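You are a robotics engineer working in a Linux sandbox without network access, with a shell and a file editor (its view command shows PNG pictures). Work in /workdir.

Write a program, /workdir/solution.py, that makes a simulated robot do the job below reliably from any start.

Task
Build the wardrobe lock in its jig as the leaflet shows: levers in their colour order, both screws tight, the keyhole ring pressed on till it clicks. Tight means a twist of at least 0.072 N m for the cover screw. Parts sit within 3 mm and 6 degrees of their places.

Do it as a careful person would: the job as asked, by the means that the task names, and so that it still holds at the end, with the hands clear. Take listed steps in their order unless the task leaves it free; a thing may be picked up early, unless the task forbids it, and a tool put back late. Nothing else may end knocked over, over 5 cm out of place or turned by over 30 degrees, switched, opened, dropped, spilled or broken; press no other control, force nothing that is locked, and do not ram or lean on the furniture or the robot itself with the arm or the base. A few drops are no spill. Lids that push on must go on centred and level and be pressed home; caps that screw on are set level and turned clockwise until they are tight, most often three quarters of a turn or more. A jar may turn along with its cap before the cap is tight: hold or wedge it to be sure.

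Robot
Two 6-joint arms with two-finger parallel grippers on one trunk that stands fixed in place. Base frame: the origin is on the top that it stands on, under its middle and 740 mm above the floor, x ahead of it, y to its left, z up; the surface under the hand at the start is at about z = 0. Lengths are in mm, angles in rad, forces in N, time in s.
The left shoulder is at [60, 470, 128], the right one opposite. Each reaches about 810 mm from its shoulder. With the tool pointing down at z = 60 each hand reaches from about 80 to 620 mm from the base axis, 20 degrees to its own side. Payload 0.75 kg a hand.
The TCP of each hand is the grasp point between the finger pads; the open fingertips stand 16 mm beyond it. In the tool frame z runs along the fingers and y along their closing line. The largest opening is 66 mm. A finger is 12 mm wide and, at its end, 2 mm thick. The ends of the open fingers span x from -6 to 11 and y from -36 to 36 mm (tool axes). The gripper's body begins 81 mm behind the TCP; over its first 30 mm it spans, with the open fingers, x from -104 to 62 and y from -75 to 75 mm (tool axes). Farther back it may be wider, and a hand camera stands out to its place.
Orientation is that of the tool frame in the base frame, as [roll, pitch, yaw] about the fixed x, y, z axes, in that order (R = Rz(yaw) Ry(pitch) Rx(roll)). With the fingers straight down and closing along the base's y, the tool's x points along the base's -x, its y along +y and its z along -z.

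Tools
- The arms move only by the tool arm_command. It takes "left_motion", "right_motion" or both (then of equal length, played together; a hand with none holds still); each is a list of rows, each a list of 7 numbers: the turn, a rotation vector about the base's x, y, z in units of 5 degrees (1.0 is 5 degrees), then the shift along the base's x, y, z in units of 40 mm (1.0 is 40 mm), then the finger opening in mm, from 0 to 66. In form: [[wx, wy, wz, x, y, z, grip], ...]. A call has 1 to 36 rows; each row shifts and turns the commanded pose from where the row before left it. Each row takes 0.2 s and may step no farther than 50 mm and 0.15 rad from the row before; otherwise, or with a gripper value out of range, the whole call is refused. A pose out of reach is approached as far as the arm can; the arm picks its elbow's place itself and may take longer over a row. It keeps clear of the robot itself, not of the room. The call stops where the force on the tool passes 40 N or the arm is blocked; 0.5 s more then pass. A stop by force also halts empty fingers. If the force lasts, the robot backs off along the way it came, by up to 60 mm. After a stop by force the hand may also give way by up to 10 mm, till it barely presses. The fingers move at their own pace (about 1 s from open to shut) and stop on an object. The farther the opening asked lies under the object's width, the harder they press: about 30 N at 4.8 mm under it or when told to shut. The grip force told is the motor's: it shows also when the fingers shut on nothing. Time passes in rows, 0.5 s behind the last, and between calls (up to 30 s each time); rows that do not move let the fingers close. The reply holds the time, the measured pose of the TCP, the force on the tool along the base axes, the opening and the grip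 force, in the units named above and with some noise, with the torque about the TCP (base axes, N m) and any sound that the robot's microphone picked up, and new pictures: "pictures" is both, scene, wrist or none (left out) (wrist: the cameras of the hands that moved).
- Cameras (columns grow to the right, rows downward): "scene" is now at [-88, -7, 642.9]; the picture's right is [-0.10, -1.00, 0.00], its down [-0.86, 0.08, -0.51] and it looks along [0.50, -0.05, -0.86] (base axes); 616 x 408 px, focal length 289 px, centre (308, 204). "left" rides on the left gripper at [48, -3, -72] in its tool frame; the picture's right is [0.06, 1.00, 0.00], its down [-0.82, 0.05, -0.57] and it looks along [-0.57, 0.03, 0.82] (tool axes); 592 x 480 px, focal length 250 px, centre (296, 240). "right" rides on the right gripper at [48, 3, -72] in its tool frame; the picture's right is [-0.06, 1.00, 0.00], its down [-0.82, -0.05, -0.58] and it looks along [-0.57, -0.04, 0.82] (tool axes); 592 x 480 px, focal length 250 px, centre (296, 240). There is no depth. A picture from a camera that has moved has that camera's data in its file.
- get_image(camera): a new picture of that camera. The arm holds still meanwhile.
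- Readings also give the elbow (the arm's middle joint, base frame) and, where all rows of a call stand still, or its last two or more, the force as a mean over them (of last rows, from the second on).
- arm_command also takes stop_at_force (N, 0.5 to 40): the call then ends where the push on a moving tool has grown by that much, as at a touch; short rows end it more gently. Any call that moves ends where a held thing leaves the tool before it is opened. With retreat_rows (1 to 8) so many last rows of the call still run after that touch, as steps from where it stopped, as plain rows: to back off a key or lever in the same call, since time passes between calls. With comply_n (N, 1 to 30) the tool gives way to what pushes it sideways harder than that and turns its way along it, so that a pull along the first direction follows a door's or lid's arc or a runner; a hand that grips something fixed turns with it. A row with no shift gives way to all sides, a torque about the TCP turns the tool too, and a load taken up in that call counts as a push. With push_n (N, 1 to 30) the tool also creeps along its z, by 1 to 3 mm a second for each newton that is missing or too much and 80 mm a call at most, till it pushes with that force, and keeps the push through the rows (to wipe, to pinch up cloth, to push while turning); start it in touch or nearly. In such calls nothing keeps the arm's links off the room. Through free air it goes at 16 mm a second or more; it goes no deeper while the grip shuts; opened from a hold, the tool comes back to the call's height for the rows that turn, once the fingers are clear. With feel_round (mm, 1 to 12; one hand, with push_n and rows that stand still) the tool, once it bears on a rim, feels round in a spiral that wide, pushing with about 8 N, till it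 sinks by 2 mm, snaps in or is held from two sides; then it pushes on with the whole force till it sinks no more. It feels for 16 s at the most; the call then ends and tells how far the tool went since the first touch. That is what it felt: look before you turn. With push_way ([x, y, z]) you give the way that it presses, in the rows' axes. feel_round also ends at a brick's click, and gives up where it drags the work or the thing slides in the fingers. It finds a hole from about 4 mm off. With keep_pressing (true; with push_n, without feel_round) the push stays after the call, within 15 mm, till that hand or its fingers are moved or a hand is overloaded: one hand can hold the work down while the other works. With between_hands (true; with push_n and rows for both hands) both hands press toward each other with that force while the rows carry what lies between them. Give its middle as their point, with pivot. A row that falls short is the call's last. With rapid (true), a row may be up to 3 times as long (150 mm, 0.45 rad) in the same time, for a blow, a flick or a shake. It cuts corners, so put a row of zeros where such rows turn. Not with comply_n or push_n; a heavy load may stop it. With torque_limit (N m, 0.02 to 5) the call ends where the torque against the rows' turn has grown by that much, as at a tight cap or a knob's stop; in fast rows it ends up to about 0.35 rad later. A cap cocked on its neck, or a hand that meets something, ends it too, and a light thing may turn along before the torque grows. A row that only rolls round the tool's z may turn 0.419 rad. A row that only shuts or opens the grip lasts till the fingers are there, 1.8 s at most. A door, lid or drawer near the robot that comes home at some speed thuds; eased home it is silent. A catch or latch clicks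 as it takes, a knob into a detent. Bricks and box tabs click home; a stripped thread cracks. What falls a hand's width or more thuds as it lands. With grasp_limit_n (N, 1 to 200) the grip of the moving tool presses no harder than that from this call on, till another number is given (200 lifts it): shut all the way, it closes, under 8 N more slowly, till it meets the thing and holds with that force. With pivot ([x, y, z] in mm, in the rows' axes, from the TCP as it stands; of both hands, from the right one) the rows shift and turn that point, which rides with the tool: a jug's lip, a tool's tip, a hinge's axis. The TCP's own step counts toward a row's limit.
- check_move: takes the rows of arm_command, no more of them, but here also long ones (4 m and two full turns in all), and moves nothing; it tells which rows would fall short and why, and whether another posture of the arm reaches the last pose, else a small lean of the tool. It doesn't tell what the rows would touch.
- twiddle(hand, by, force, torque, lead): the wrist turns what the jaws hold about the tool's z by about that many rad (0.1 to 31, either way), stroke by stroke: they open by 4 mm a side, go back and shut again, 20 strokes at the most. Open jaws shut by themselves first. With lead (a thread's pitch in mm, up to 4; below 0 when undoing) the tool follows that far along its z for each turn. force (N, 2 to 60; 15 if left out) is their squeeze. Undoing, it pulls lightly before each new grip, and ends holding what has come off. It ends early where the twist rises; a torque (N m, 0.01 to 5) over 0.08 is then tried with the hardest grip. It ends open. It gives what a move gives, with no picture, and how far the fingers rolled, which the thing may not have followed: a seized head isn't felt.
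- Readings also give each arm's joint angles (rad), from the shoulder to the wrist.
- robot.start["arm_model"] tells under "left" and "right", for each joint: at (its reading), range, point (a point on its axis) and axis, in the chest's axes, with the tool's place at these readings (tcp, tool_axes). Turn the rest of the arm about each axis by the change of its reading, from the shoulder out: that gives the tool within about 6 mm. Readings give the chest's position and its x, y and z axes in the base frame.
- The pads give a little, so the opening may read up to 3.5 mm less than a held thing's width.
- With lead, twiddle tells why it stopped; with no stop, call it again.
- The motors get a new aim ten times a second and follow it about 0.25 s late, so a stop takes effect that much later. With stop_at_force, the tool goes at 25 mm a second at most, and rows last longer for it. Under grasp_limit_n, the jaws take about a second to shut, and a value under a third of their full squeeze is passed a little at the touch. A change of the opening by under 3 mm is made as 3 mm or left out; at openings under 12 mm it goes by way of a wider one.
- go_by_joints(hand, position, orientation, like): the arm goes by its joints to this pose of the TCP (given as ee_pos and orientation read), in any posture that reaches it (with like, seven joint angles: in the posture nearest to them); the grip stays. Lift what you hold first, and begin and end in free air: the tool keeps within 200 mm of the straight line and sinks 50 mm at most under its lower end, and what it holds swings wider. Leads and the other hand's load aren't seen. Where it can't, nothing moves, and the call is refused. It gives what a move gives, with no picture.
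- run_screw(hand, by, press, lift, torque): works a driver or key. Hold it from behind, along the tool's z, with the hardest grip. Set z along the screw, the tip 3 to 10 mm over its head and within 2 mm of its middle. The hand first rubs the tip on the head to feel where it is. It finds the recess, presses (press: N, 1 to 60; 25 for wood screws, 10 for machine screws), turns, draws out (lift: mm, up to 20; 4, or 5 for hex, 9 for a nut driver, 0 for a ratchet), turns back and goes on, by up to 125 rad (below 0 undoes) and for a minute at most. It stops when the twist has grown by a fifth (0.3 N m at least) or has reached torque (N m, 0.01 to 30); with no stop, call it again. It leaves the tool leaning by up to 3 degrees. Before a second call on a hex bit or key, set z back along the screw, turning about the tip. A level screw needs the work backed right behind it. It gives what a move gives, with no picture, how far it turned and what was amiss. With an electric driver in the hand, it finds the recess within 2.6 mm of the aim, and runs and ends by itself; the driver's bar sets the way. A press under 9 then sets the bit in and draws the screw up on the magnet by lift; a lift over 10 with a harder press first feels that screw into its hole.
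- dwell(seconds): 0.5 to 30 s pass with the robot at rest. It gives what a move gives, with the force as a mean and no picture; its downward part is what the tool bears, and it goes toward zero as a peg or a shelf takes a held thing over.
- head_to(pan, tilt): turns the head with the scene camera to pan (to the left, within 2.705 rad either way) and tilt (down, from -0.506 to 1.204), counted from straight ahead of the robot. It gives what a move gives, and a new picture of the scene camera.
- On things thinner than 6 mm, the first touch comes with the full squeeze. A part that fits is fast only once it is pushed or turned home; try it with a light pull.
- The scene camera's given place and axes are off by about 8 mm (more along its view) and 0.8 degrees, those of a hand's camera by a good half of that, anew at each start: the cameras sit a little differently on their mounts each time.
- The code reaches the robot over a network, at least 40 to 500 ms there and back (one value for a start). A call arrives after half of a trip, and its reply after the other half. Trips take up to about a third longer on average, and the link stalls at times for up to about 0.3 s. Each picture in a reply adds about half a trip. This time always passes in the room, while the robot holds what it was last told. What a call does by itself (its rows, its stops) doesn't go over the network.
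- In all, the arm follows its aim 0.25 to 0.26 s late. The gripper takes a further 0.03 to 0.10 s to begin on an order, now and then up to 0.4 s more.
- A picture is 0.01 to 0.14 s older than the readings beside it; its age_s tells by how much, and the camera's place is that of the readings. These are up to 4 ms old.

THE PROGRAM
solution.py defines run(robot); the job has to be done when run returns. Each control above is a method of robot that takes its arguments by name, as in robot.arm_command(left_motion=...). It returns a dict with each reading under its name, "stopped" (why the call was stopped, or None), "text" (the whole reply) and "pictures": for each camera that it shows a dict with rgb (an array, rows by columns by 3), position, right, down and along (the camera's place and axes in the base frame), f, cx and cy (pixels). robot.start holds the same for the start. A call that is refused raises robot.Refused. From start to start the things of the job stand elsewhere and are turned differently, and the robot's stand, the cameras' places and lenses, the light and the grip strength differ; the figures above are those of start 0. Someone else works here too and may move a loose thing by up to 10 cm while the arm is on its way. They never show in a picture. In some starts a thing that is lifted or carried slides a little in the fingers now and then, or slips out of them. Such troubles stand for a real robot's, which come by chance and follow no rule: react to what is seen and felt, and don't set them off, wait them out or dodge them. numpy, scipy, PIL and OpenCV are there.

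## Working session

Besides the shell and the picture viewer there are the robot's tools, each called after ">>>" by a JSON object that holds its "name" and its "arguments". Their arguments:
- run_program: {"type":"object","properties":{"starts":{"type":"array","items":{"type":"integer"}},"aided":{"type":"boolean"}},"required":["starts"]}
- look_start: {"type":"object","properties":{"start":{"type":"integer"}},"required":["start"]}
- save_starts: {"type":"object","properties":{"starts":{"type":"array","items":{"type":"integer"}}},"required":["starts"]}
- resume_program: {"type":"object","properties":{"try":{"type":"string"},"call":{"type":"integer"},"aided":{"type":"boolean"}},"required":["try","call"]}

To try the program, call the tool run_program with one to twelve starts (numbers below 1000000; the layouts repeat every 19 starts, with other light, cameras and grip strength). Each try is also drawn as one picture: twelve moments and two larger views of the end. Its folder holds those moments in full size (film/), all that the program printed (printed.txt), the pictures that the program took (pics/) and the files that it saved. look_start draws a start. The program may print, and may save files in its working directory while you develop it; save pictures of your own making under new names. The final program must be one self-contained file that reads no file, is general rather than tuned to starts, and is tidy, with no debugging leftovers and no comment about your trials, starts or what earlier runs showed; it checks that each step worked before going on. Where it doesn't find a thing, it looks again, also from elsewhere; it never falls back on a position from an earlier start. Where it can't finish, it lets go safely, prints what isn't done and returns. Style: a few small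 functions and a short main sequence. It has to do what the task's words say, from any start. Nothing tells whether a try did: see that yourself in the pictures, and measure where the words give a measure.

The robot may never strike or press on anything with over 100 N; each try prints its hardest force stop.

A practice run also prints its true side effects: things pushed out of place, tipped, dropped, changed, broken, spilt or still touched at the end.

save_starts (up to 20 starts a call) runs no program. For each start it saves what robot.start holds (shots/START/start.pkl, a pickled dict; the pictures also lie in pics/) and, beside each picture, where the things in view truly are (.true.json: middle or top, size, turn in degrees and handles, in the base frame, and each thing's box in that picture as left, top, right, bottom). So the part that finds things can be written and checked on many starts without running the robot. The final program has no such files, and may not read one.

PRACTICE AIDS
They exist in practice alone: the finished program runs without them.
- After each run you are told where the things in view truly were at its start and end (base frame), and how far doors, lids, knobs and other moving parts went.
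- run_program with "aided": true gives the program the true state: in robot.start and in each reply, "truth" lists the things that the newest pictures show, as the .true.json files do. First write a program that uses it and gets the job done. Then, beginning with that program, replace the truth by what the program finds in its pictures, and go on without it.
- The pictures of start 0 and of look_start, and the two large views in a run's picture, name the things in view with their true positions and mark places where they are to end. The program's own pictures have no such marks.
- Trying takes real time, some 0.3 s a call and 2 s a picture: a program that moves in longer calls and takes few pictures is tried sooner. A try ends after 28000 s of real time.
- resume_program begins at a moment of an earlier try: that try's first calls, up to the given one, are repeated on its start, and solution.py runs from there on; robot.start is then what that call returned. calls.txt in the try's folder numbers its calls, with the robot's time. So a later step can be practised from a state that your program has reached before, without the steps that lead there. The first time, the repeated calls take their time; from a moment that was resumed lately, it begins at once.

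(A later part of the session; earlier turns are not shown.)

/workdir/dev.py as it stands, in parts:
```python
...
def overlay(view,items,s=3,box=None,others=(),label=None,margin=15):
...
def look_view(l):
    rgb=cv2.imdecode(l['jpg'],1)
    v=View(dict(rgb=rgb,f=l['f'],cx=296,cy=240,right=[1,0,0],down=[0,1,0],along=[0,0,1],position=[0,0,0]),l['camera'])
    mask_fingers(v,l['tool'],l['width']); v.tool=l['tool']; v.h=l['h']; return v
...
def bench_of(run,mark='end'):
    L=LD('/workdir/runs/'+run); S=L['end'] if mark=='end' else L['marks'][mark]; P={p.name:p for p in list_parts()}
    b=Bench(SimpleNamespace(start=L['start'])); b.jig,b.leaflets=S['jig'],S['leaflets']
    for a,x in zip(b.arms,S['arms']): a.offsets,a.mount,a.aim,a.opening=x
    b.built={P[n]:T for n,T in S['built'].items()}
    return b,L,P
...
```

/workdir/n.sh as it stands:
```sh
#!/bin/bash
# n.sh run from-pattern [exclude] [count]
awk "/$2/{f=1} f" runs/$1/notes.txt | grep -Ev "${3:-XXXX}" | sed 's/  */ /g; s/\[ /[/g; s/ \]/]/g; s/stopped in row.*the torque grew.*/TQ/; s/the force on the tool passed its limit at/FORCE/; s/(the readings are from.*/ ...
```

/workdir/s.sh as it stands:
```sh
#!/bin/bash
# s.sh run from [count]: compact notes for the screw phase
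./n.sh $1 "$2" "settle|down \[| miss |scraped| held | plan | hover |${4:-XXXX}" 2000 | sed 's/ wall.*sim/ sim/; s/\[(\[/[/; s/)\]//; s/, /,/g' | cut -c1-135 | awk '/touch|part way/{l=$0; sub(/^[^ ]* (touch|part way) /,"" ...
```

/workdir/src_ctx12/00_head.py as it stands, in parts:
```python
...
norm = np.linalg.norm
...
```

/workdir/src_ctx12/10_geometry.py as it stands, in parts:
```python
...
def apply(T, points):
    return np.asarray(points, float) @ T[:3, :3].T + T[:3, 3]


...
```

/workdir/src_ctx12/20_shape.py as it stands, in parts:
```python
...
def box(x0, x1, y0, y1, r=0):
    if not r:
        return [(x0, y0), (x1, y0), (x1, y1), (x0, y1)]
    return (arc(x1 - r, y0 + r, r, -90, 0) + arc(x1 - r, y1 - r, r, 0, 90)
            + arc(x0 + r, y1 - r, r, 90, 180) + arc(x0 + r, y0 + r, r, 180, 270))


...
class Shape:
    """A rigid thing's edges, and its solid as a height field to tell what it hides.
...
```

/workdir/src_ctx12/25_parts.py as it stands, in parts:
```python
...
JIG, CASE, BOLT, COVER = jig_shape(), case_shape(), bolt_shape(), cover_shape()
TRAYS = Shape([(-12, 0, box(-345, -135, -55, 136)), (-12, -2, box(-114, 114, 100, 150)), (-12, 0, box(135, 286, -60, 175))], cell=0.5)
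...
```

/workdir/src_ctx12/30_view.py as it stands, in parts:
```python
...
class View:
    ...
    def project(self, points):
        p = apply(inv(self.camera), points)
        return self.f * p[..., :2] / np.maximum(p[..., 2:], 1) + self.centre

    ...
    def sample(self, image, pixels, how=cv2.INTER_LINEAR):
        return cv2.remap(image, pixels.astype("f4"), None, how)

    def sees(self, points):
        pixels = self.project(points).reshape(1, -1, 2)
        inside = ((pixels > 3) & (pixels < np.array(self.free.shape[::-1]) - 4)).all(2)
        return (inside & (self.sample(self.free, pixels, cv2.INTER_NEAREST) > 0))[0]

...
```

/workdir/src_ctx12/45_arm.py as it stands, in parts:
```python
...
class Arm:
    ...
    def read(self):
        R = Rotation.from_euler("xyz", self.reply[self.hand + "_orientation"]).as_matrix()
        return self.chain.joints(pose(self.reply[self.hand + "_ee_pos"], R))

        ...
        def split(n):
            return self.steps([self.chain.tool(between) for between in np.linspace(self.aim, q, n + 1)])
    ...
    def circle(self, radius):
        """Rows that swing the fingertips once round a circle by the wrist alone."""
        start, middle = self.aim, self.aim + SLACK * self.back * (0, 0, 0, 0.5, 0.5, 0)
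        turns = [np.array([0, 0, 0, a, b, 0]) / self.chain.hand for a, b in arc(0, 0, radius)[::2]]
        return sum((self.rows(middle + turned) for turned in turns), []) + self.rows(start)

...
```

```bash
cd /workdir && python mv.py 069_start28 429 437; cat src/25_parts.py | sed -n 1,57p; grep -h -B4 "done cover wall" runs/0[56]*/notes.txt | grep -E "down|lower" | sed 's/  */ /g' | cut -d' ' -f2- | paste - - | cut -c1-150
```

```text
429 1.1 -0.7 40.2 | lead -0.1 -0.1 -0.9 | F -0.4 2.0 3.6 | w 56.8
431 1.2 -0.9 30.1 | lead -0.1 0.3 0.4 | F -0.3 1.3 3.7 | w 56.8
432 0.3 0.4 29.4 | lead 0.8 -1.1 -1.4 | F 2.2 5.8 9.7 | w 56.8
433 -0.5 0.8 29.1 | lead 1.6 -1.5 -3.7 | F 3.9 7.6 13.9 | w 56.8
434 -0.2 1.3 27.3 | lead 1.3 -2.0 -3.8 | F 3.0 4.6 12.4 | w 56.8
435 -0.4 1.4 26.3 | lead 1.5 -2.1 -4.8 | F 3.9 8.2 14.4 | w 56.8
436 -0.3 1.4 26.0 | lead 1.4 -2.1 -6.5 | F -2.4 -4.5 10.7 | w 56.8


# ---------------------------------------------------------------- the parts
# The lock's frame has its origin under the middle of the case and x toward the levers' pivot.

PIVOT, KEY, GUIDE, BOSSES = (32, 10), (0, -16.5), (-31, -6.3), [(41, -18), (-41, -18)]
FLOOR, RIM, LEAF = 3.0, 21.0, 2.4


def pin(x, y, r, tip, z0, z1, taper=3.0):
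    return x, y, 0, [(r, z0), (r, z1 - taper), (tip, z1)]


def uprights(outline, z0, z1):
    return [[(x, y, z0), (x, y, z1)] for x, y in outline]


def jig_shape():
    pins = [(36, 33.3), (-36, 33.3), (36, -33.3), (-36, -33.3), (-56.4, -13.95), (56.4, -12.1)]
    mark = [(-88.9, 9.95), (-67.7, 0.45), (-67.7, 19.45)]
    return Shape([(-10.5, -0.8, box(-89.8, 89.8, -51.3, 51.3))], [pin(x, y, 3.8, 2.15, 0, 9.7, 8.3) for x, y in pins],
                 [loop(mark, 0.25), loop(arc(-78, -40, 7.7), 0.9), loop(arc(78, 40, 7.7), 0.9)], 2.5, False)


def case_shape():
    inner = [(-49, 26), (49, 26), (49, -26), (-49, -26), (-49, -0.3)]
    wall = ([(-52, -0.3)] + arc(-48.7, -25.7, 3.3, 180, 270) + arc(48.7, -25.7, 3.3, -90, 0)
            + arc(48.7, 25.7, 3.3, 0, 90) + arc(-48.7, 25.7, 3.3, 90, 180)
            + [(-52, 20.6), (-49, 20.6)] + inner)
    posts = [pin(*PIVOT, 2.9, 2.1, FLOOR, 29), pin(*KEY, 2.9, 2.1, FLOOR, 17.5), pin(*GUIDE, 2.4, 1.5, FLOOR, 17.5)]
    bosses = [(x, y, 2.1, [(5.1, FLOOR), (5.1, RIM)]) for x, y in BOSSES]
    lines = [loop(box(-52, 52, -29, 29, 3.3), 0.6), [(x, y, FLOOR) for x, y in inner]]
    return Shape([(0, RIM, wall)], posts + bosses, lines, 2, False)


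def bolt_shape():
    plate = [(-26.8, -10), (6.5, -10), (6.5, -5), (15.8, -5), (15.8, -10), (55, -10), (55, 10), (-26.8, 10)]
    head, stump = box(-55, -26.8, -9.7, 9.7), box(-0.4, 2.7, -0.6, 2.6)
    return Shape([(0, 3, plate, box(38, 47.7, -3.15, 3.15)), (0, 16.9, head), (3, 17.3, stump)],
                 lines=uprights(head, 0, 16.9) + uprights(stump, 3, 17.3))


def lever_shape(belly):
    """A lever with its origin in the pivot hole. Its belly and its gate go with its colour."""
    gate = belly - 15.6
    outline = (arc(0, 0, 9, -85, 85) + [(-21.6, 11)] + arc(-52, 8, 3, 90, 180) + arc(-52, -8, 3, 180, 270)
               + [(-45, -11), (-37, -belly), (-27, -belly), (-17.5, -10.2)])
    window = [(-46.7, -3.75), (-36.8, -3.75), (-36.8, gate - 1), (-32.8, gate - 1), (-32.8, -5), (-25.9, -5),
              (-25.9, 6.3), (-32.8, 6.3), (-32.8, gate + 1), (-36.8, gate + 1), (-36.8, 4.65), (-46.7, 4.65)]
    return Shape([(0, LEAF, outline, window, arc(0, 0, 3.3))], (), [[(-20.9, -10, LEAF), (-20.9, 10, LEAF)]], 1.2, False)


def cover_shape():
    holes = [arc(*PIVOT, 3.3), arc(*KEY, 6.25)] + [arc(x, y, 2.5) for x, y in BOSSES]
    return Shape([(0, 2, box(-52, 52, -29, 29, 3.4), *holes)], feet=False)


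down [18.7 8.3 5.5 2.2 0.4]	lower 2.13 0.39 [ 0.3 -0.7 0.3 -0.6]
down [20. 9.6 6.7 3.9 2.2 0.2]	lower 0.16 0.15 [0.2 0.3 0.2 0.3]
down [17.8 10.5 8.2 5.6 3.4 0.9 0.1]	lower 0.80 0.06 [0.1 1. 0. 1. ]
down [17.5 10. 7.8 4.1 2.5 1.1 1. 1. 0.8]	lower 1.35 0.75 [-0. 1. 0.1 1.1]
down [17.5 8.6 6.2 4.2 1.4 0.5]	lower 1.17 0.47 [ 0.1 -0.5 0.3 -0.4]
down [17.6 8.9 6.8 3.9 2.6 1.8 1.1 0.9 -0. ]	lower 3.15 -0.01 [0.3 0.7 0.1 0.5]
down [16. 9.7 7.1 5. 3.5 0.6]	lower 1.07 0.60 [-0.1 0.3 -0.2 0.2]
down [18.5 11. 8.3 6. 3.5 0.7]	lower 0.63 0.70 [-0.5 0.2 -0.6 0.2]
down [19.5 7.2 5.5 2.8 0.8 -0.7]	lower 1.73 -0.68 [ 0.4 -0.3 0.5 -0.2]
down [17.3 8.3 4.9 3.1 0.6]	lower 2.29 0.59 [0.9 0.3 0.9 0.3]
down [19.2 11.7 9.2 6.6 4. 1.7 0.6]	lower 1.04 0.60 [-0.2 -0.1 0.1 0.1]
down [18.7 10. 7.3 5. 1.9 0.7]	lower 0 0.69 [ 0.5 -0.2 0.5 -0.2]
down [17.5 7.7 5.3 2.5 0.1]	lower 1.77 0.14 [0.8 0.3 0.8 0.3]
```

```bash
cd /workdir && cat > odd.py <<'E'
import sys,re,glob
# print only what was unusual in the runs
for run in sorted(sum((glob.glob('runs/'+a+'*') for a in sys.argv[1:]),[])):
    N=[re.sub(r' +',' ',l).replace('[ ','[').replace(' ]',']') for l in open(run+'/notes.txt').read().split('\n') if l]
    print('##',run[5:]); blk=[]; t0=0
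    for l in N+['0/0 ==== done END wall 0 cpu 0 sim 0']:
        if '==== done' not in l: blk.append(l); continue
        name=l.split('done ')[1].split(' wall')[0]; t=int(l.split()[-1]); c=lambda k:sum(x.split()[1]==k for x in blk); out=[]
        for k,n in dict(inspect=1,refit=int(c('stroke')>0),plan=1,blocked=0,relay=0,dragged=0,lower=1,again=0,touch=0,stroke=0,swung=2,pressed=1,miss=4,seated=1+('screw' in name)).items():
            if c(k)>n: out.append('%s×%d'%(k,c(k)))
        for x in blk:
            w=x.split()
            if w[1]=='!!': out.append(w[0].split('/')[0]+':'+('SLIP' if 'left the tool' in x else 'FORCE' if 'force on' in x else 'reach' if 'out of reach' in x else x[20:70]))
            if w[1]=='))' and 'snap' not in x: out.append(w[0].split('/')[0]+':'+w[-1])
            if w[1]=='down' and len(w)>(19 if name=='bolt' else 14): out.append(w[0].split('/')[0]+':long')
            if w[1]=='seated' and w[3]=='off' and (float(w[2])<0.62 or float(w[4])>1.3 or float(w[6])>4.5): out.append('seat(%s %s %s)'%(w[2],w[4],w[6]))
        if c('stroke'): out.append(' '.join(blk[i-2].split()[-1]+'/'+blk[i-1].split()[-1] for i,x in enumerate(blk) if x.split()[1]=='stroke'))
        if out: print(' ',blk[0].split()[0],name,'%ds'%(t-t0),' '.join(out))
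        blk=[]; t0=t
E
python odd.py 069
```

```text
## 069_start21
  306/72 green lever 256s refit×5 plan×6 blocked×2 dragged×1
  511/119 first screw 317s inspect×2 refit×3 plan×4 blocked×1 relay×2 again×1 touch×1 seated×3 523:SLIP
  666/141 second screw 93s inspect×2 touch×1
  761/152 second screw secured 142s 803:SLIP
  814/156 cover secured 181s stroke×2 seat(0.87 1.31 0.82) 0.15/0.28 0.18/0.22
## 069_start28
  92/29 bolt 119s lower×2 miss×5
  182/44 guide sleeve 87s 212:long
  409/93 END -920s refit×5 plan×6 lower×5 miss×16 seated×12 437:SLIP seat(0.84 1.39 0.81) seat(0.85 1.41 0.85) seat(0.81 1.52 0.96) seat(0.83 1.36 0.77) seat(0.80 1.59 1.09) seat(0.83 1.37 0.80)
## 069_start29
  171/42 guide sleeve 144s refit×1 plan×2 lower×2 miss×5 seated×3 seat(0.45 2.39 0.13) seat(0.51 2.25 0.55)
  334/74 purple lever 109s inspect×2 refit×1 plan×2 again×1 345:SLIP
  519/116 first screw 106s refit×1 plan×2 blocked×1 touch×1
  588/128 second screw 419s inspect×9 refit×6 plan×7 blocked×6 dragged×2 again×5 touch×1
  765/171 first screw secured 127s seated×3 806:SLIP
  819/175 second screw secured 132s 862:SLIP
  874/179 cover secured 208s stroke×3 0.13/0.27 0.06/0.05 0.18/0.29
## 069_start34
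  93/30 bolt 90s lower×2
  301/69 purple lever 161s refit×3 plan×4 blocked×3 dragged×1
  506/114 first screw 85s touch×1
  568/123 second screw 110s inspect×2 touch×1
  683/135 second screw secured 129s 725:SLIP
  738/139 cover secured 163s stroke×2 0.24/0.27 0.15/0.27
## 069_start36
  179/47 red lever 146s refit×2 plan×3 relay×1
  283/67 blue lever 227s inspect×3 refit×3 plan×4 relay×1 again×2 336:SLIP
  383/84 purple lever 187s refit×3 plan×4 blocked×2 relay×1
  535/113 cover 99s inspect×2 refit×1 plan×2 again×1 544:SLIP
  618/135 first screw 88s touch×1
  687/144 second screw 98s inspect×2 touch×1
  745/152 first screw secured 112s 785:SLIP
  796/155 second screw secured 122s 838:SLIP
  849/159 cover secured 141s stroke×2 0.15/0.22 0.18/0.28
```

```bash
cd /workdir && ./n.sh 069_start29 "done key barrel" "settle|held|hover" 22; echo; ./n.sh 069_start21 "done purple" "settle|held|miss" 34; echo; ./s.sh 069_start29 "^588" 36
```

```text
167/40 ==== done key barrel wall 277 cpu 29 sim 403
171/42 inspect guide sleeve False 0.83 tilt 0.23 [0.3 -4.8 0.1] 
171/42 plan left 2.36 10.00 [0.6 -0. 10.1] 10.70
178/43 down [18.1 2.3 -0.2]
180/43 grip -0.22 9.50 [1. -0.3 0.6]
184/44 miss [-0.4 0. 30.3]
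190/45 miss [-0.4 6.3 23.5]
196/46 miss [0. 0.2 24.4]
203/46 down [20.5 10.9 9.9 6.6 4.9 3.3 1.7 0.5]
203/46 lower 3.87 0.50 [1.4 -4.4]
208/47 seated 0.45 off 2.39 askew 0.13 False [([292, 41, 24], -28, 0)]
210/48 seated 0.51 off 2.25 askew 0.55 False [([292, 41, 24], -28, 0)]
214/50 refit guide sleeve 0.77 tilt 2.09 [-0.7 -3.4 -0.6] [([292, 41, 24], -28, 0)]
214/50 plan left 2.53 10.00 [0.3 -0.5 10.1] 10.70
219/51 down [17.5 1.5 -0.5]
221/51 grip -0.48 9.40 [0.2 1.5 0.5]
224/52 miss [-1.4 0.4 27.1]
226/53 miss [-0.1 0.4 22.]
232/53 down [19. 12.4 10.5 8.5 5.6 3.2 0.6]
232/53 lower 2.92 0.59 [-0. 0.8]
237/54 seated 0.89 off 0.32 askew 1.12 False [([297, 52, 24], -20, 0)]
237/54 ==== done guide sleeve wall 384 cpu 35 sim 547

302/70 ==== done purple lever wall 551 cpu 55 sim 754
306/72 inspect green lever False 0.70 tilt 35.43 [-6.2 2. 0.7] 
306/72 plan left 6.55 -16.00 [-4.2 -2.7 -1.7] 19
308/73 hover 0.71 233 [-0.2 -0.5 -0.1]
312/73 down [18.9 4.2 4. 3.8]
314/73 grip 3.78 0.00 [-2.2 0.1 -6.5]
320/75 refit green lever 0.69 tilt 31.35 [-6.7 1.6 -0.4] [([243, 214, 21], -90, 36)]
320/75 plan left 8.18 16.00 [-4.2 -2.7 -1.7] 19
323/76 hover 0.72 233 [-0.1 0.8 0.3]
328/76 down [18. 3.7 3.4 3.2 3.2]
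330/76 grip 3.20 0.00 [1.7 0.1 -6.9]
336/78 refit green lever 0.71 tilt 24.96 [-6.3 2.1 1.2] [([249, 214, 19], -90, 25)]
336/78 plan left 6.56 -16.00 [-4.2 0. -1.7] 19
338/79 hover 0.72 233 [-0.3 -0.1 -0.3]
342/79 down [18.1 4.6 4.4 4.3]
344/79 grip 4.33 0.00 [-1.9 0.8 -4.9]
354/79 down [24. 11.5 8.4 6.5 4.4 1.5 0.1]
355/79 dragged 0.14 [10. -17.3 0.] [8.5 -13.4 -4.6]
360/81 refit green lever 0.72 tilt 6.76 [-5.3 2.8 0.3] [([261, 202, 13], -98, 0)]
360/81 plan left 7.59 -16.00 [-4.2 0. -1.7] 19
362/82 hover 0.76 233 [-0.1 0.1 0.4]
367/82 down [18.9 5. 4.9]
367/82 blocked [-0.7 0. -4.9]
372/84 refit green lever 0.70 tilt 4.72 [-5.1 3.1 0.9] [([261, 202, 13], -98, 0)]
372/84 plan left 7.60 16.00 [-4.2 -0. -1.7] 19
375/85 hover 0.77 233 [-0.4 -0.1 -0.4]
378/85 down [19.3 5.1 4.9]
378/85 blocked [1.6 -0.5 -4.7]
383/87 refit green lever 0.79 tilt 0.59 [-5. 2.9 0.6] [([261, 202, 13], -98, 0)]
383/87 plan left 6.35 -16.00 [-4.2 0. -1.7] 19
385/88 hover 0.78 233 [-0.6 -0.2 0.4]
389/88 down [17.7 3.3 3.2 3.2]
391/88 grip 3.19 18.30 [-1.5 -0.4 -3.3]
406/90 down [20. 14.2 10.6 9.9 7.6 5.5 2.9 0.5]

588/128 inspect second screw False 0.47 tilt 75.04 [345.9 112. 2.5] 
593/129 blocked [-0.6 -3.1 -7.3]
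598/131 refit second screw 0.50 tilt 75.32 [66.3 129.2 -36.4] [285,-21,37],134,0
602/132 blocked [0.5 2.8 -9.8]
607/134 refit second screw 0.47 tilt 87.32 [65.6 133.4 -33.3] [285,-21,37],134,0
611/135 blocked [-0.6 -1.5 -9.9]
622/135 dragged 0.29 [10. 17.3 0.] [1. 4.2 -3.5]
628/137 refit second screw 0.38 tilt 77.53 [354.5 137. 19.6] []
632/138 again 110 1222
632/138 change 0.48 [366. 108. 14.5]
632/138 inspect second screw True 0.25 tilt 1.50 [168. -113.9 17.2] [230,237,4],-126,75
632/138 change 0.05 [428. 132. 14.5]
635/139 again 109 8265
635/139 change 0.51 [354. 102. 14.5]
639/141 inspect second screw True 0.54 tilt 35.67 [67.1 121.4 -32.9] [285,-21,37],134,0
645/142 blocked [0. -0.9 -5.6]
650/144 refit second screw 0.45 tilt 63.06 [350.2 111.5 5.4] []
655/145 blocked [0.9 0.7 -7.9]
660/147 refit second screw 0.56 tilt 62.60 [350.5 107.6 -2.2] []
666/148 blocked [-2.6 -4.2 -8.8]
672/148 dragged 16.62 [-39. 22.5 0.] [-31.8 23.6 1.9]
677/150 refit second screw 0.23 tilt 47.48 [313.8 108.9 7.4] []
680/151 again 108 4493
680/151 change 0.53 [356. 110. 14.5]
684/153 inspect second screw True 0.33 tilt 62.93 [350.9 111.1 3.7] []
684/153 change 0.29 [286. 114. 14.5]
688/155 inspect second screw True 0.24 tilt 84.23 [33.6 121.6 -26.7] [285,-21,37],134,0
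691/156 again 110 1577
691/156 change 0.49 [370. 110. 26.5]
695/158 inspect second screw True 0.38 tilt 53.28 [351.6 104. 0.8] []
695/158 change 0.46 [318. 84. 26.5]
699/160 inspect second screw True 0.33 tilt 11.04 [25.8 106.8 4.4] [285,-21,37],134,0
702/161 again 109 20738
702/161 change 0.57 [344. 106. 26.5]
706/163 inspect second screw True 0.44 tilt 86.92 [67.3 120.6 -29.4] [285,-21,37],134,0
706/163 change 0.38 [226. 230. 26.5]
```

```bash
cd /workdir && cat > t.py <<'E'
from dev import *
ims=[]
for run,idx in (('069_start29',(44,45,46,127,129,132,141,145)),('069_start21',(72,73,81,82))):
  b,L,P=bench_of(run)
  for i in idx:
    v=look_view(L['looks'][i]); ims.append(overlay(v,[(JIG,b.jig),(TRAYS,b.jig)] if i>50 else [],1,(70,20,520,340),label=i))
cv2.imwrite('v/a.png',np.vstack([np.hstack(ims[i:i+4]) for i in range(0,len(ims),4)])[...,::-1])
E
python t.py; ./n.sh 069_start29 "^184" "XXX" 9; grep -E "^(58[89]|59.|60.|61.)/" runs/069_start29/notes.txt | grep -E "plan|hover" | sed 's/  */ /g'
```

```text
184/44 held 0.65 29 [0.1 -0. -0. -0.1 -0.1 -0.1] [([296, 51, 54], -31, 0)]
184/44 miss [-0.4 0. 30.3]
189/44 settle 5 [-0.3 0.6 -0.1]
190/45 held 0.82 25 [-1.5 -0. 0.2 -0.1 -18.2 -0.2] [([296, 52, 47], -30, 1)]
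190/45 miss [-0.4 6.3 23.5]
195/45 settle 5 [-0. 0.4 0.8]
196/46 held 0.71 27 [-0. -0.1 -0.1 -0.1 0. -0.2] [([297, 49, 49], -28, 19)]
196/46 miss [0. 0.2 24.4]
203/46 down [20.5 10.9 9.9 6.6 4.9 3.3 1.7 0.5]
588/128 plan left 19.44 -0.00 [-3. -2.2 9.7] 14
590/129 hover 0.62 35 [ 3.6 -2.9 -0. ]
598/131 plan left 23.80 63.43 [-3. -2.2 9.7] 14
600/132 hover 0.72 33 [-6.6 1. 0. ]
607/134 plan left 21.36 -0.00 [ 3. -2.2 7. ] 14
609/135 hover 0.69 42 [-2.2 -3.2 -0. ]
```

View /workdir/v/a.png

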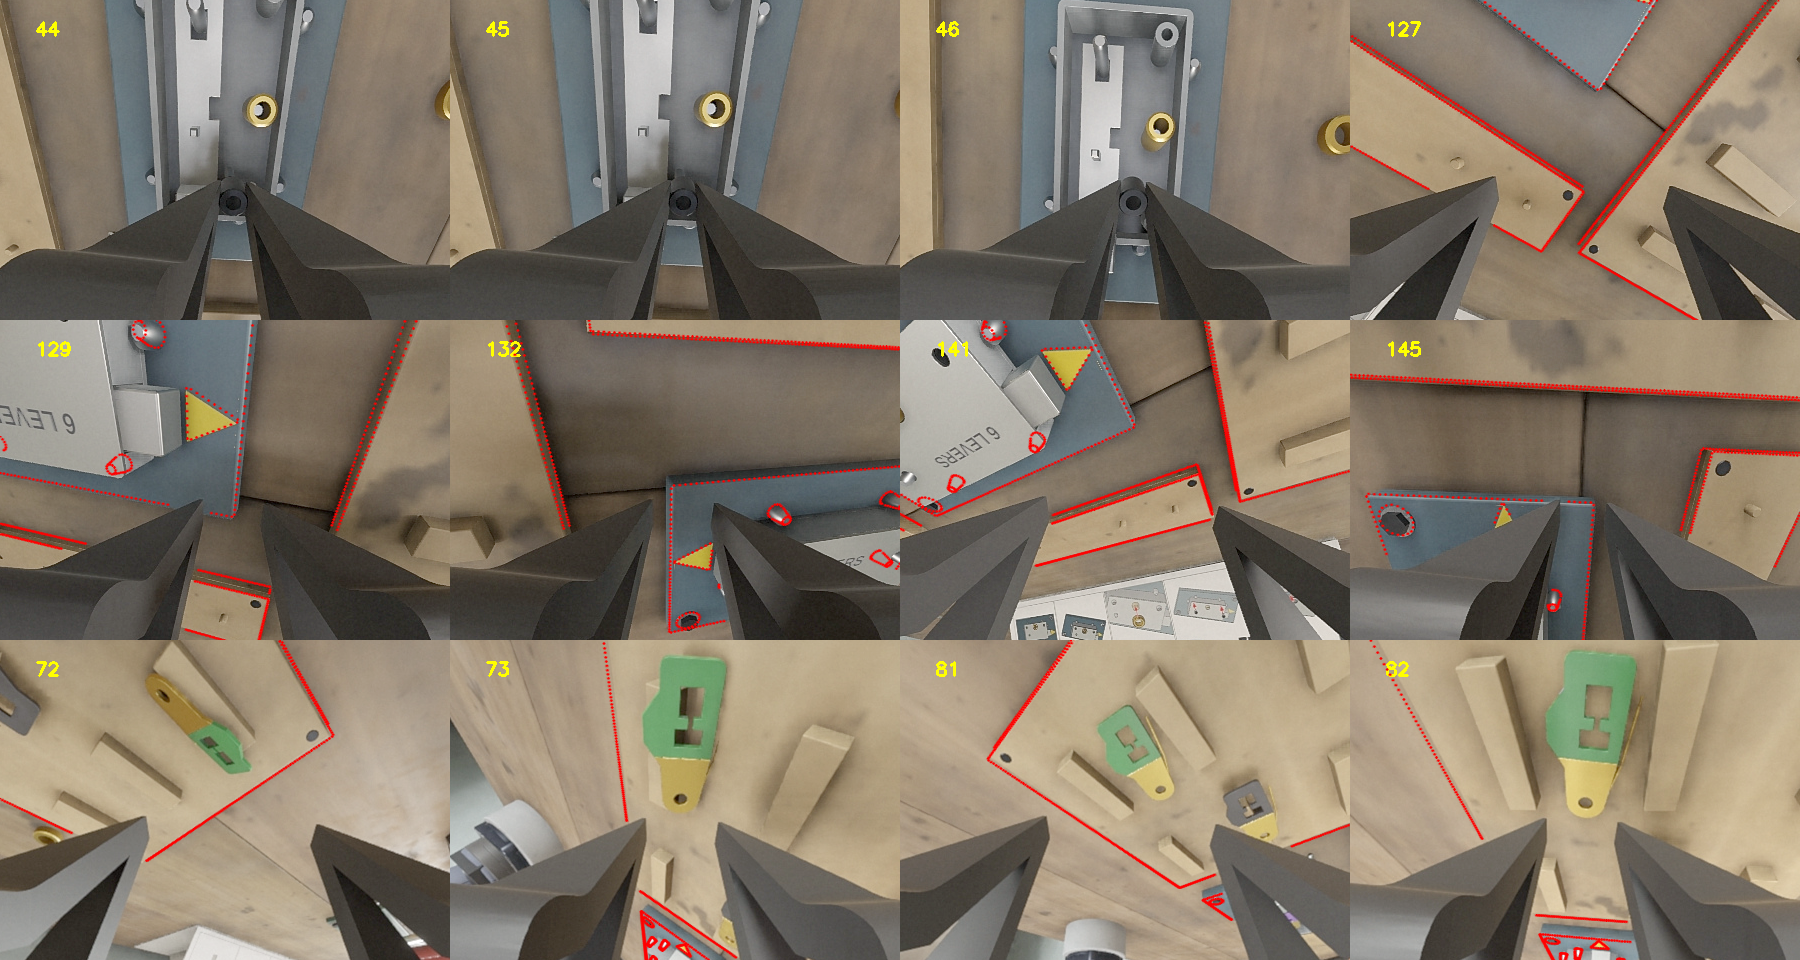

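```bash
cd /workdir && sed -n 30,111p src/20_shape.py; cat > t.py <<'E'
from dev import *
import re
T_,F_=[],[]
for run in sorted(glob.glob('runs/05[5-9]*')+glob.glob('runs/06*')):
    try: N=open(run+'/notes.txt').read()
    except: continue
    for m in re.finditer(r'\d+/(\d+) (inspect|refit) \w+ screw (False |True )?([\d.]+) tilt \S+ \[([^\]]*)\]',N):
        e=np.array(m[5].split(),float); (T_ if norm(e)<9 else F_).append((float(m[4]),run[5:8]+'_'+run[14:],m[1],(m[3] or 'r')[0]))
print(' '.join('%.2f%s'%(t[0],t[3]) for t in sorted(T_))); print([t for t in sorted(F_) if t[0]>0.36], len(F_))
E
python t.py
```

```text
    return line[leg + 1] - along * (ends[leg] - at)[:, None], along


class Shape:
    """A rigid thing's edges, and its solid as a height field to tell what it hides.

    slabs: (z0, z1, outline, *holes). lathes: (x, y, bore, [(radius, z), ...]) from the foot
    up. lines: further edges as polylines. Foot edges are left out unless feet is set.
    """

    def __init__(self, slabs=(), lathes=(), lines=(), step=1.5, feet=True, cell=0.25):
        self.slabs, self.lathes, self.step, self.cell = slabs, lathes, step, cell
        lines = list(lines)
        for z0, z1, *outlines in slabs:
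            lines += [loop(o, z) for o in outlines for z in ((z0, z1) if feet else (z1,))]
        samples = [sample_line(line, step) for line in lines]
        for x, y, bore, profile in lathes:
            for r, z in [profile[0], profile[-1]] + [(bore, profile[-1][1])] * bool(bore):
                a = np.linspace(0, 2 * np.pi, int(r * 3.1) + 6, endpoint=False)
                c, s, o = np.cos(a), np.sin(a), np.zeros_like(a)
                samples.append((np.c_[x + r * c, y + r * s, z + o], np.c_[-s, c, o]))
        self.points, self.tangents = (np.vstack(part) for part in zip(*samples))

    def edges(self, eye):
        """Edge points and tangents seen from eye, with the outlines of the round parts."""
        samples = [(self.points, self.tangents)]
        for x, y, _, profile in self.lathes:
            to_eye = eye[:2] - (x, y)
            for (r0, z0), (r1, z1) in zip(profile, profile[1:]):
                if z1 - z0 < 1.4:
                    continue
                cosine = (r0 + (r1 - r0) * (eye[2] - z0) / (z1 - z0)) / max(norm(to_eye), 1e-6)
                for side in (-1, 1) if abs(cosine) < 0.9 else ():
                    a = np.arctan2(to_eye[1], to_eye[0]) + side * np.arccos(cosine)
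                    ends = [(x + r * np.cos(a), y + r * np.sin(a), z) for r, z in ((r0, z0), (r1, z1))]
                    samples.append(sample_line(ends, min(self.step, 1.5)))
        return (np.vstack(part) for part in zip(*samples))

    @cached_property
    def solid(self):
        corners = [self.points] + [[(x + k * r, y + k * r, z) for r, z in profile for k in (-1, 1)]
                                   for x, y, _, profile in self.lathes]
        low, high = np.vstack(corners).min(0) - 1, np.vstack(corners).max(0) + 1
        size = ((high - low)[1::-1] / self.cell).astype(int) + 2
        top, bottom = np.full(size, -1e3, "f4"), np.full(size, 1e3, "f4")
        slabs = list(self.slabs)
        for x, y, bore, profile in self.lathes:
            for (r0, z0), (r1, z1) in zip(profile, profile[1:]):
                slabs.append((z0, z1, arc(x, y, min(r0, r1)), *[arc(x, y, bore)] * bool(bore)))
        for z0, z1, *outlines in slabs:
            mask = np.zeros(size, "u1")
            cv2.fillPoly(mask, [np.int32(np.round((np.array(o) - low[:2]) / self.cell)) for o in outlines], 1)
            mask = (cv2.erode(mask, np.ones((3, 3))) > 0) & (z1 > z0)
            top[mask], bottom[mask] = np.maximum(top[mask], z1), np.minimum(bottom[mask], z0)
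        return low, high, top, bottom

    @cached_property
    def roof(self):
        return cv2.dilate(self.solid[2], cv2.getStructuringElement(cv2.MORPH_ELLIPSE, (9, 9)))

    def depth(self, points):
        """How far the deepest of the points (in this shape's frame) lies under the solid's top."""
        cell = ((points[:, :2] - self.solid[0][:2]) / self.cell + 0.5).astype(int)
        inside = ((cell >= 0) & (cell < self.roof.shape[::-1])).all(1)
        return np.max(self.roof[cell[inside, 1], cell[inside, 0]] - points[inside, 2], initial=-1e3)

    def hides(self, points, eye):
        """Which of the points (in this shape's frame) the solid hides from eye."""
        low, high, top, bottom = self.solid
        ray = eye - points
        ray[np.abs(ray) < 1e-9] = 1e-9
        a, b = (low - points) / ray, (high - points) / ray
        near = np.minimum(a, b).max(1).clip(0, 1)
        far = np.maximum(a, b).min(1).clip(0, 1)
        hidden = np.zeros(len(points), bool)
        crossing = far > near
        t = near[crossing, None] + (far - near)[crossing, None] * np.linspace(0.02, 1, 40) ** 1.5
        p = points[crossing, None] + ray[crossing, None] * t[..., None]
        cell = ((p[..., :2] - low[:2]) / self.cell + 0.5).astype(int)
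        i, j = cell[..., 1], cell[..., 0]
        hidden[crossing] = ((p[..., 2] < top[i, j] - 0.1) & (p[..., 2] > bottom[i, j] + 0.1)).any(1)
        return hidden
0.51T 0.56T 0.56F 0.56F 0.56r 0.57F 0.58r 0.60F 0.60r 0.60T 0.60F 0.61F 0.61r 0.61r 0.61T 0.62T 0.62F 0.62r 0.62r 0.63F 0.64F 0.64F 0.64r 0.64r 0.65F 0.65F 0.65r 0.66F 0.66F 0.66F 0.66T 0.66r 0.67T 0.67r 0.67r 0.68F 0.68F 0.68r 0.68F 0.68r 0.69r 0.69F 0.69F 0.69F 0.70F 0.70r 0.70r 0.70F 0.72r 0.74F 0.80r
[(0.38, '069_21', '141', 'F'), (0.38, '069_29', '137', 'r'), (0.38, '069_29', '158', 'T'), (0.39, '055_13', '155', 'F'), (0.39, '055_13', '157', 'F'), (0.41, '055_13', '120', 'T'), (0.41, '069_36', '144', 'F'), (0.44, '069_29', '163', 'T'), (0.45, '069_29', '144', 'r'), (0.47, '069_29', '128', 'F'), (0.47, '069_29', '134', 'r'), (0.49, '055_13', '232', 'T'), (0.5, '069_21', '122', 'r'), (0.5, '069_29', '131', 'r'), (0.51, '055_13', '235', 'T'), (0.52, '055_13', '122', 'T'), (0.54, '055_10', '133', 'T'), (0.54, '069_29', '141', 'T'), (0.55, '057_10', '69', 'T'), (0.56, '055_13', '199', 'T'), (0.56, '069_29', '147', 'r'), (0.57, '055_13', '211', 'T'), (0.57, '055_13', '217', 'T'), (0.59, '055_10', '135', 'T'), (0.62, '055_13', '221', 'T'), (0.64, '055_13', '172', 'F'), (0.68, '069_21', '128', 'T'), (0.69, '055_13', '111', 'F'), (0.69, '055_13', '230', 'T'), (0.69, '060_11', '74', 'F'), (0.73, '055_13', '176', 'T'), (0.73, '063_11', '71', 'F'), (0.75, '060_11', '145', 'r')] 60
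```

```bash
cd /workdir && cat > t.py <<'E'
from dev import *
rails=[(x,y) for x in (-288,-188) for y in (-21,39,99)]
def make(p):
    return Shape([(0,p['h'],box(x+p['x0'],x+p['x1'],y+p['y0']+p['dy']*(x>-200),y+p['y1']+p['dy']*(x>-200))) for x,y in rails]+[(0,p['h'],box(p['a0'],p['a1'],p['a2'],p['a3'])),(0,p['h'],box(p['b0'],p['b1'],p['b2'],p['b3']))],feet=False)
p=dict(h=10,x0=-22,x1=22,y0=-5,y1=5,dy=1,a0=175,a1=245,a2=56,a3=66,b0=175,b1=245,b2=123,b3=133)
ims=[]
for run in ('069_start34','069_start21'):
  b,L,P=bench_of(run); row=[]
  for x0,x1 in ((-350,-130),(130,290)):
    g=apply(b.jig,np.stack(np.meshgrid(np.arange(x0,x1,.5),np.arange(180,-60,-.5),[10]),-1)[:,:,0])
    vs=[look_view(L['looks'][i]) for i in L['end']['views']]
    v=max(vs,key=lambda v:v.sees(g[::20,::20].reshape(-1,3)).mean()**3/norm(v.eye-g.mean((0,1))))
    im=v.sample(v.rgb,v.project(g)).copy()
    for q in make(p).points: cv2.circle(im,(int((q[0]-x0)*2),int((180-q[1])*2)),0,(255,0,0),-1)
    row.append(im)
  ims.append(np.hstack(row))
cv2.imwrite('v/a.png',np.hstack(ims)[...,::-1])
E
python t.py
```

```text
(no output)
```

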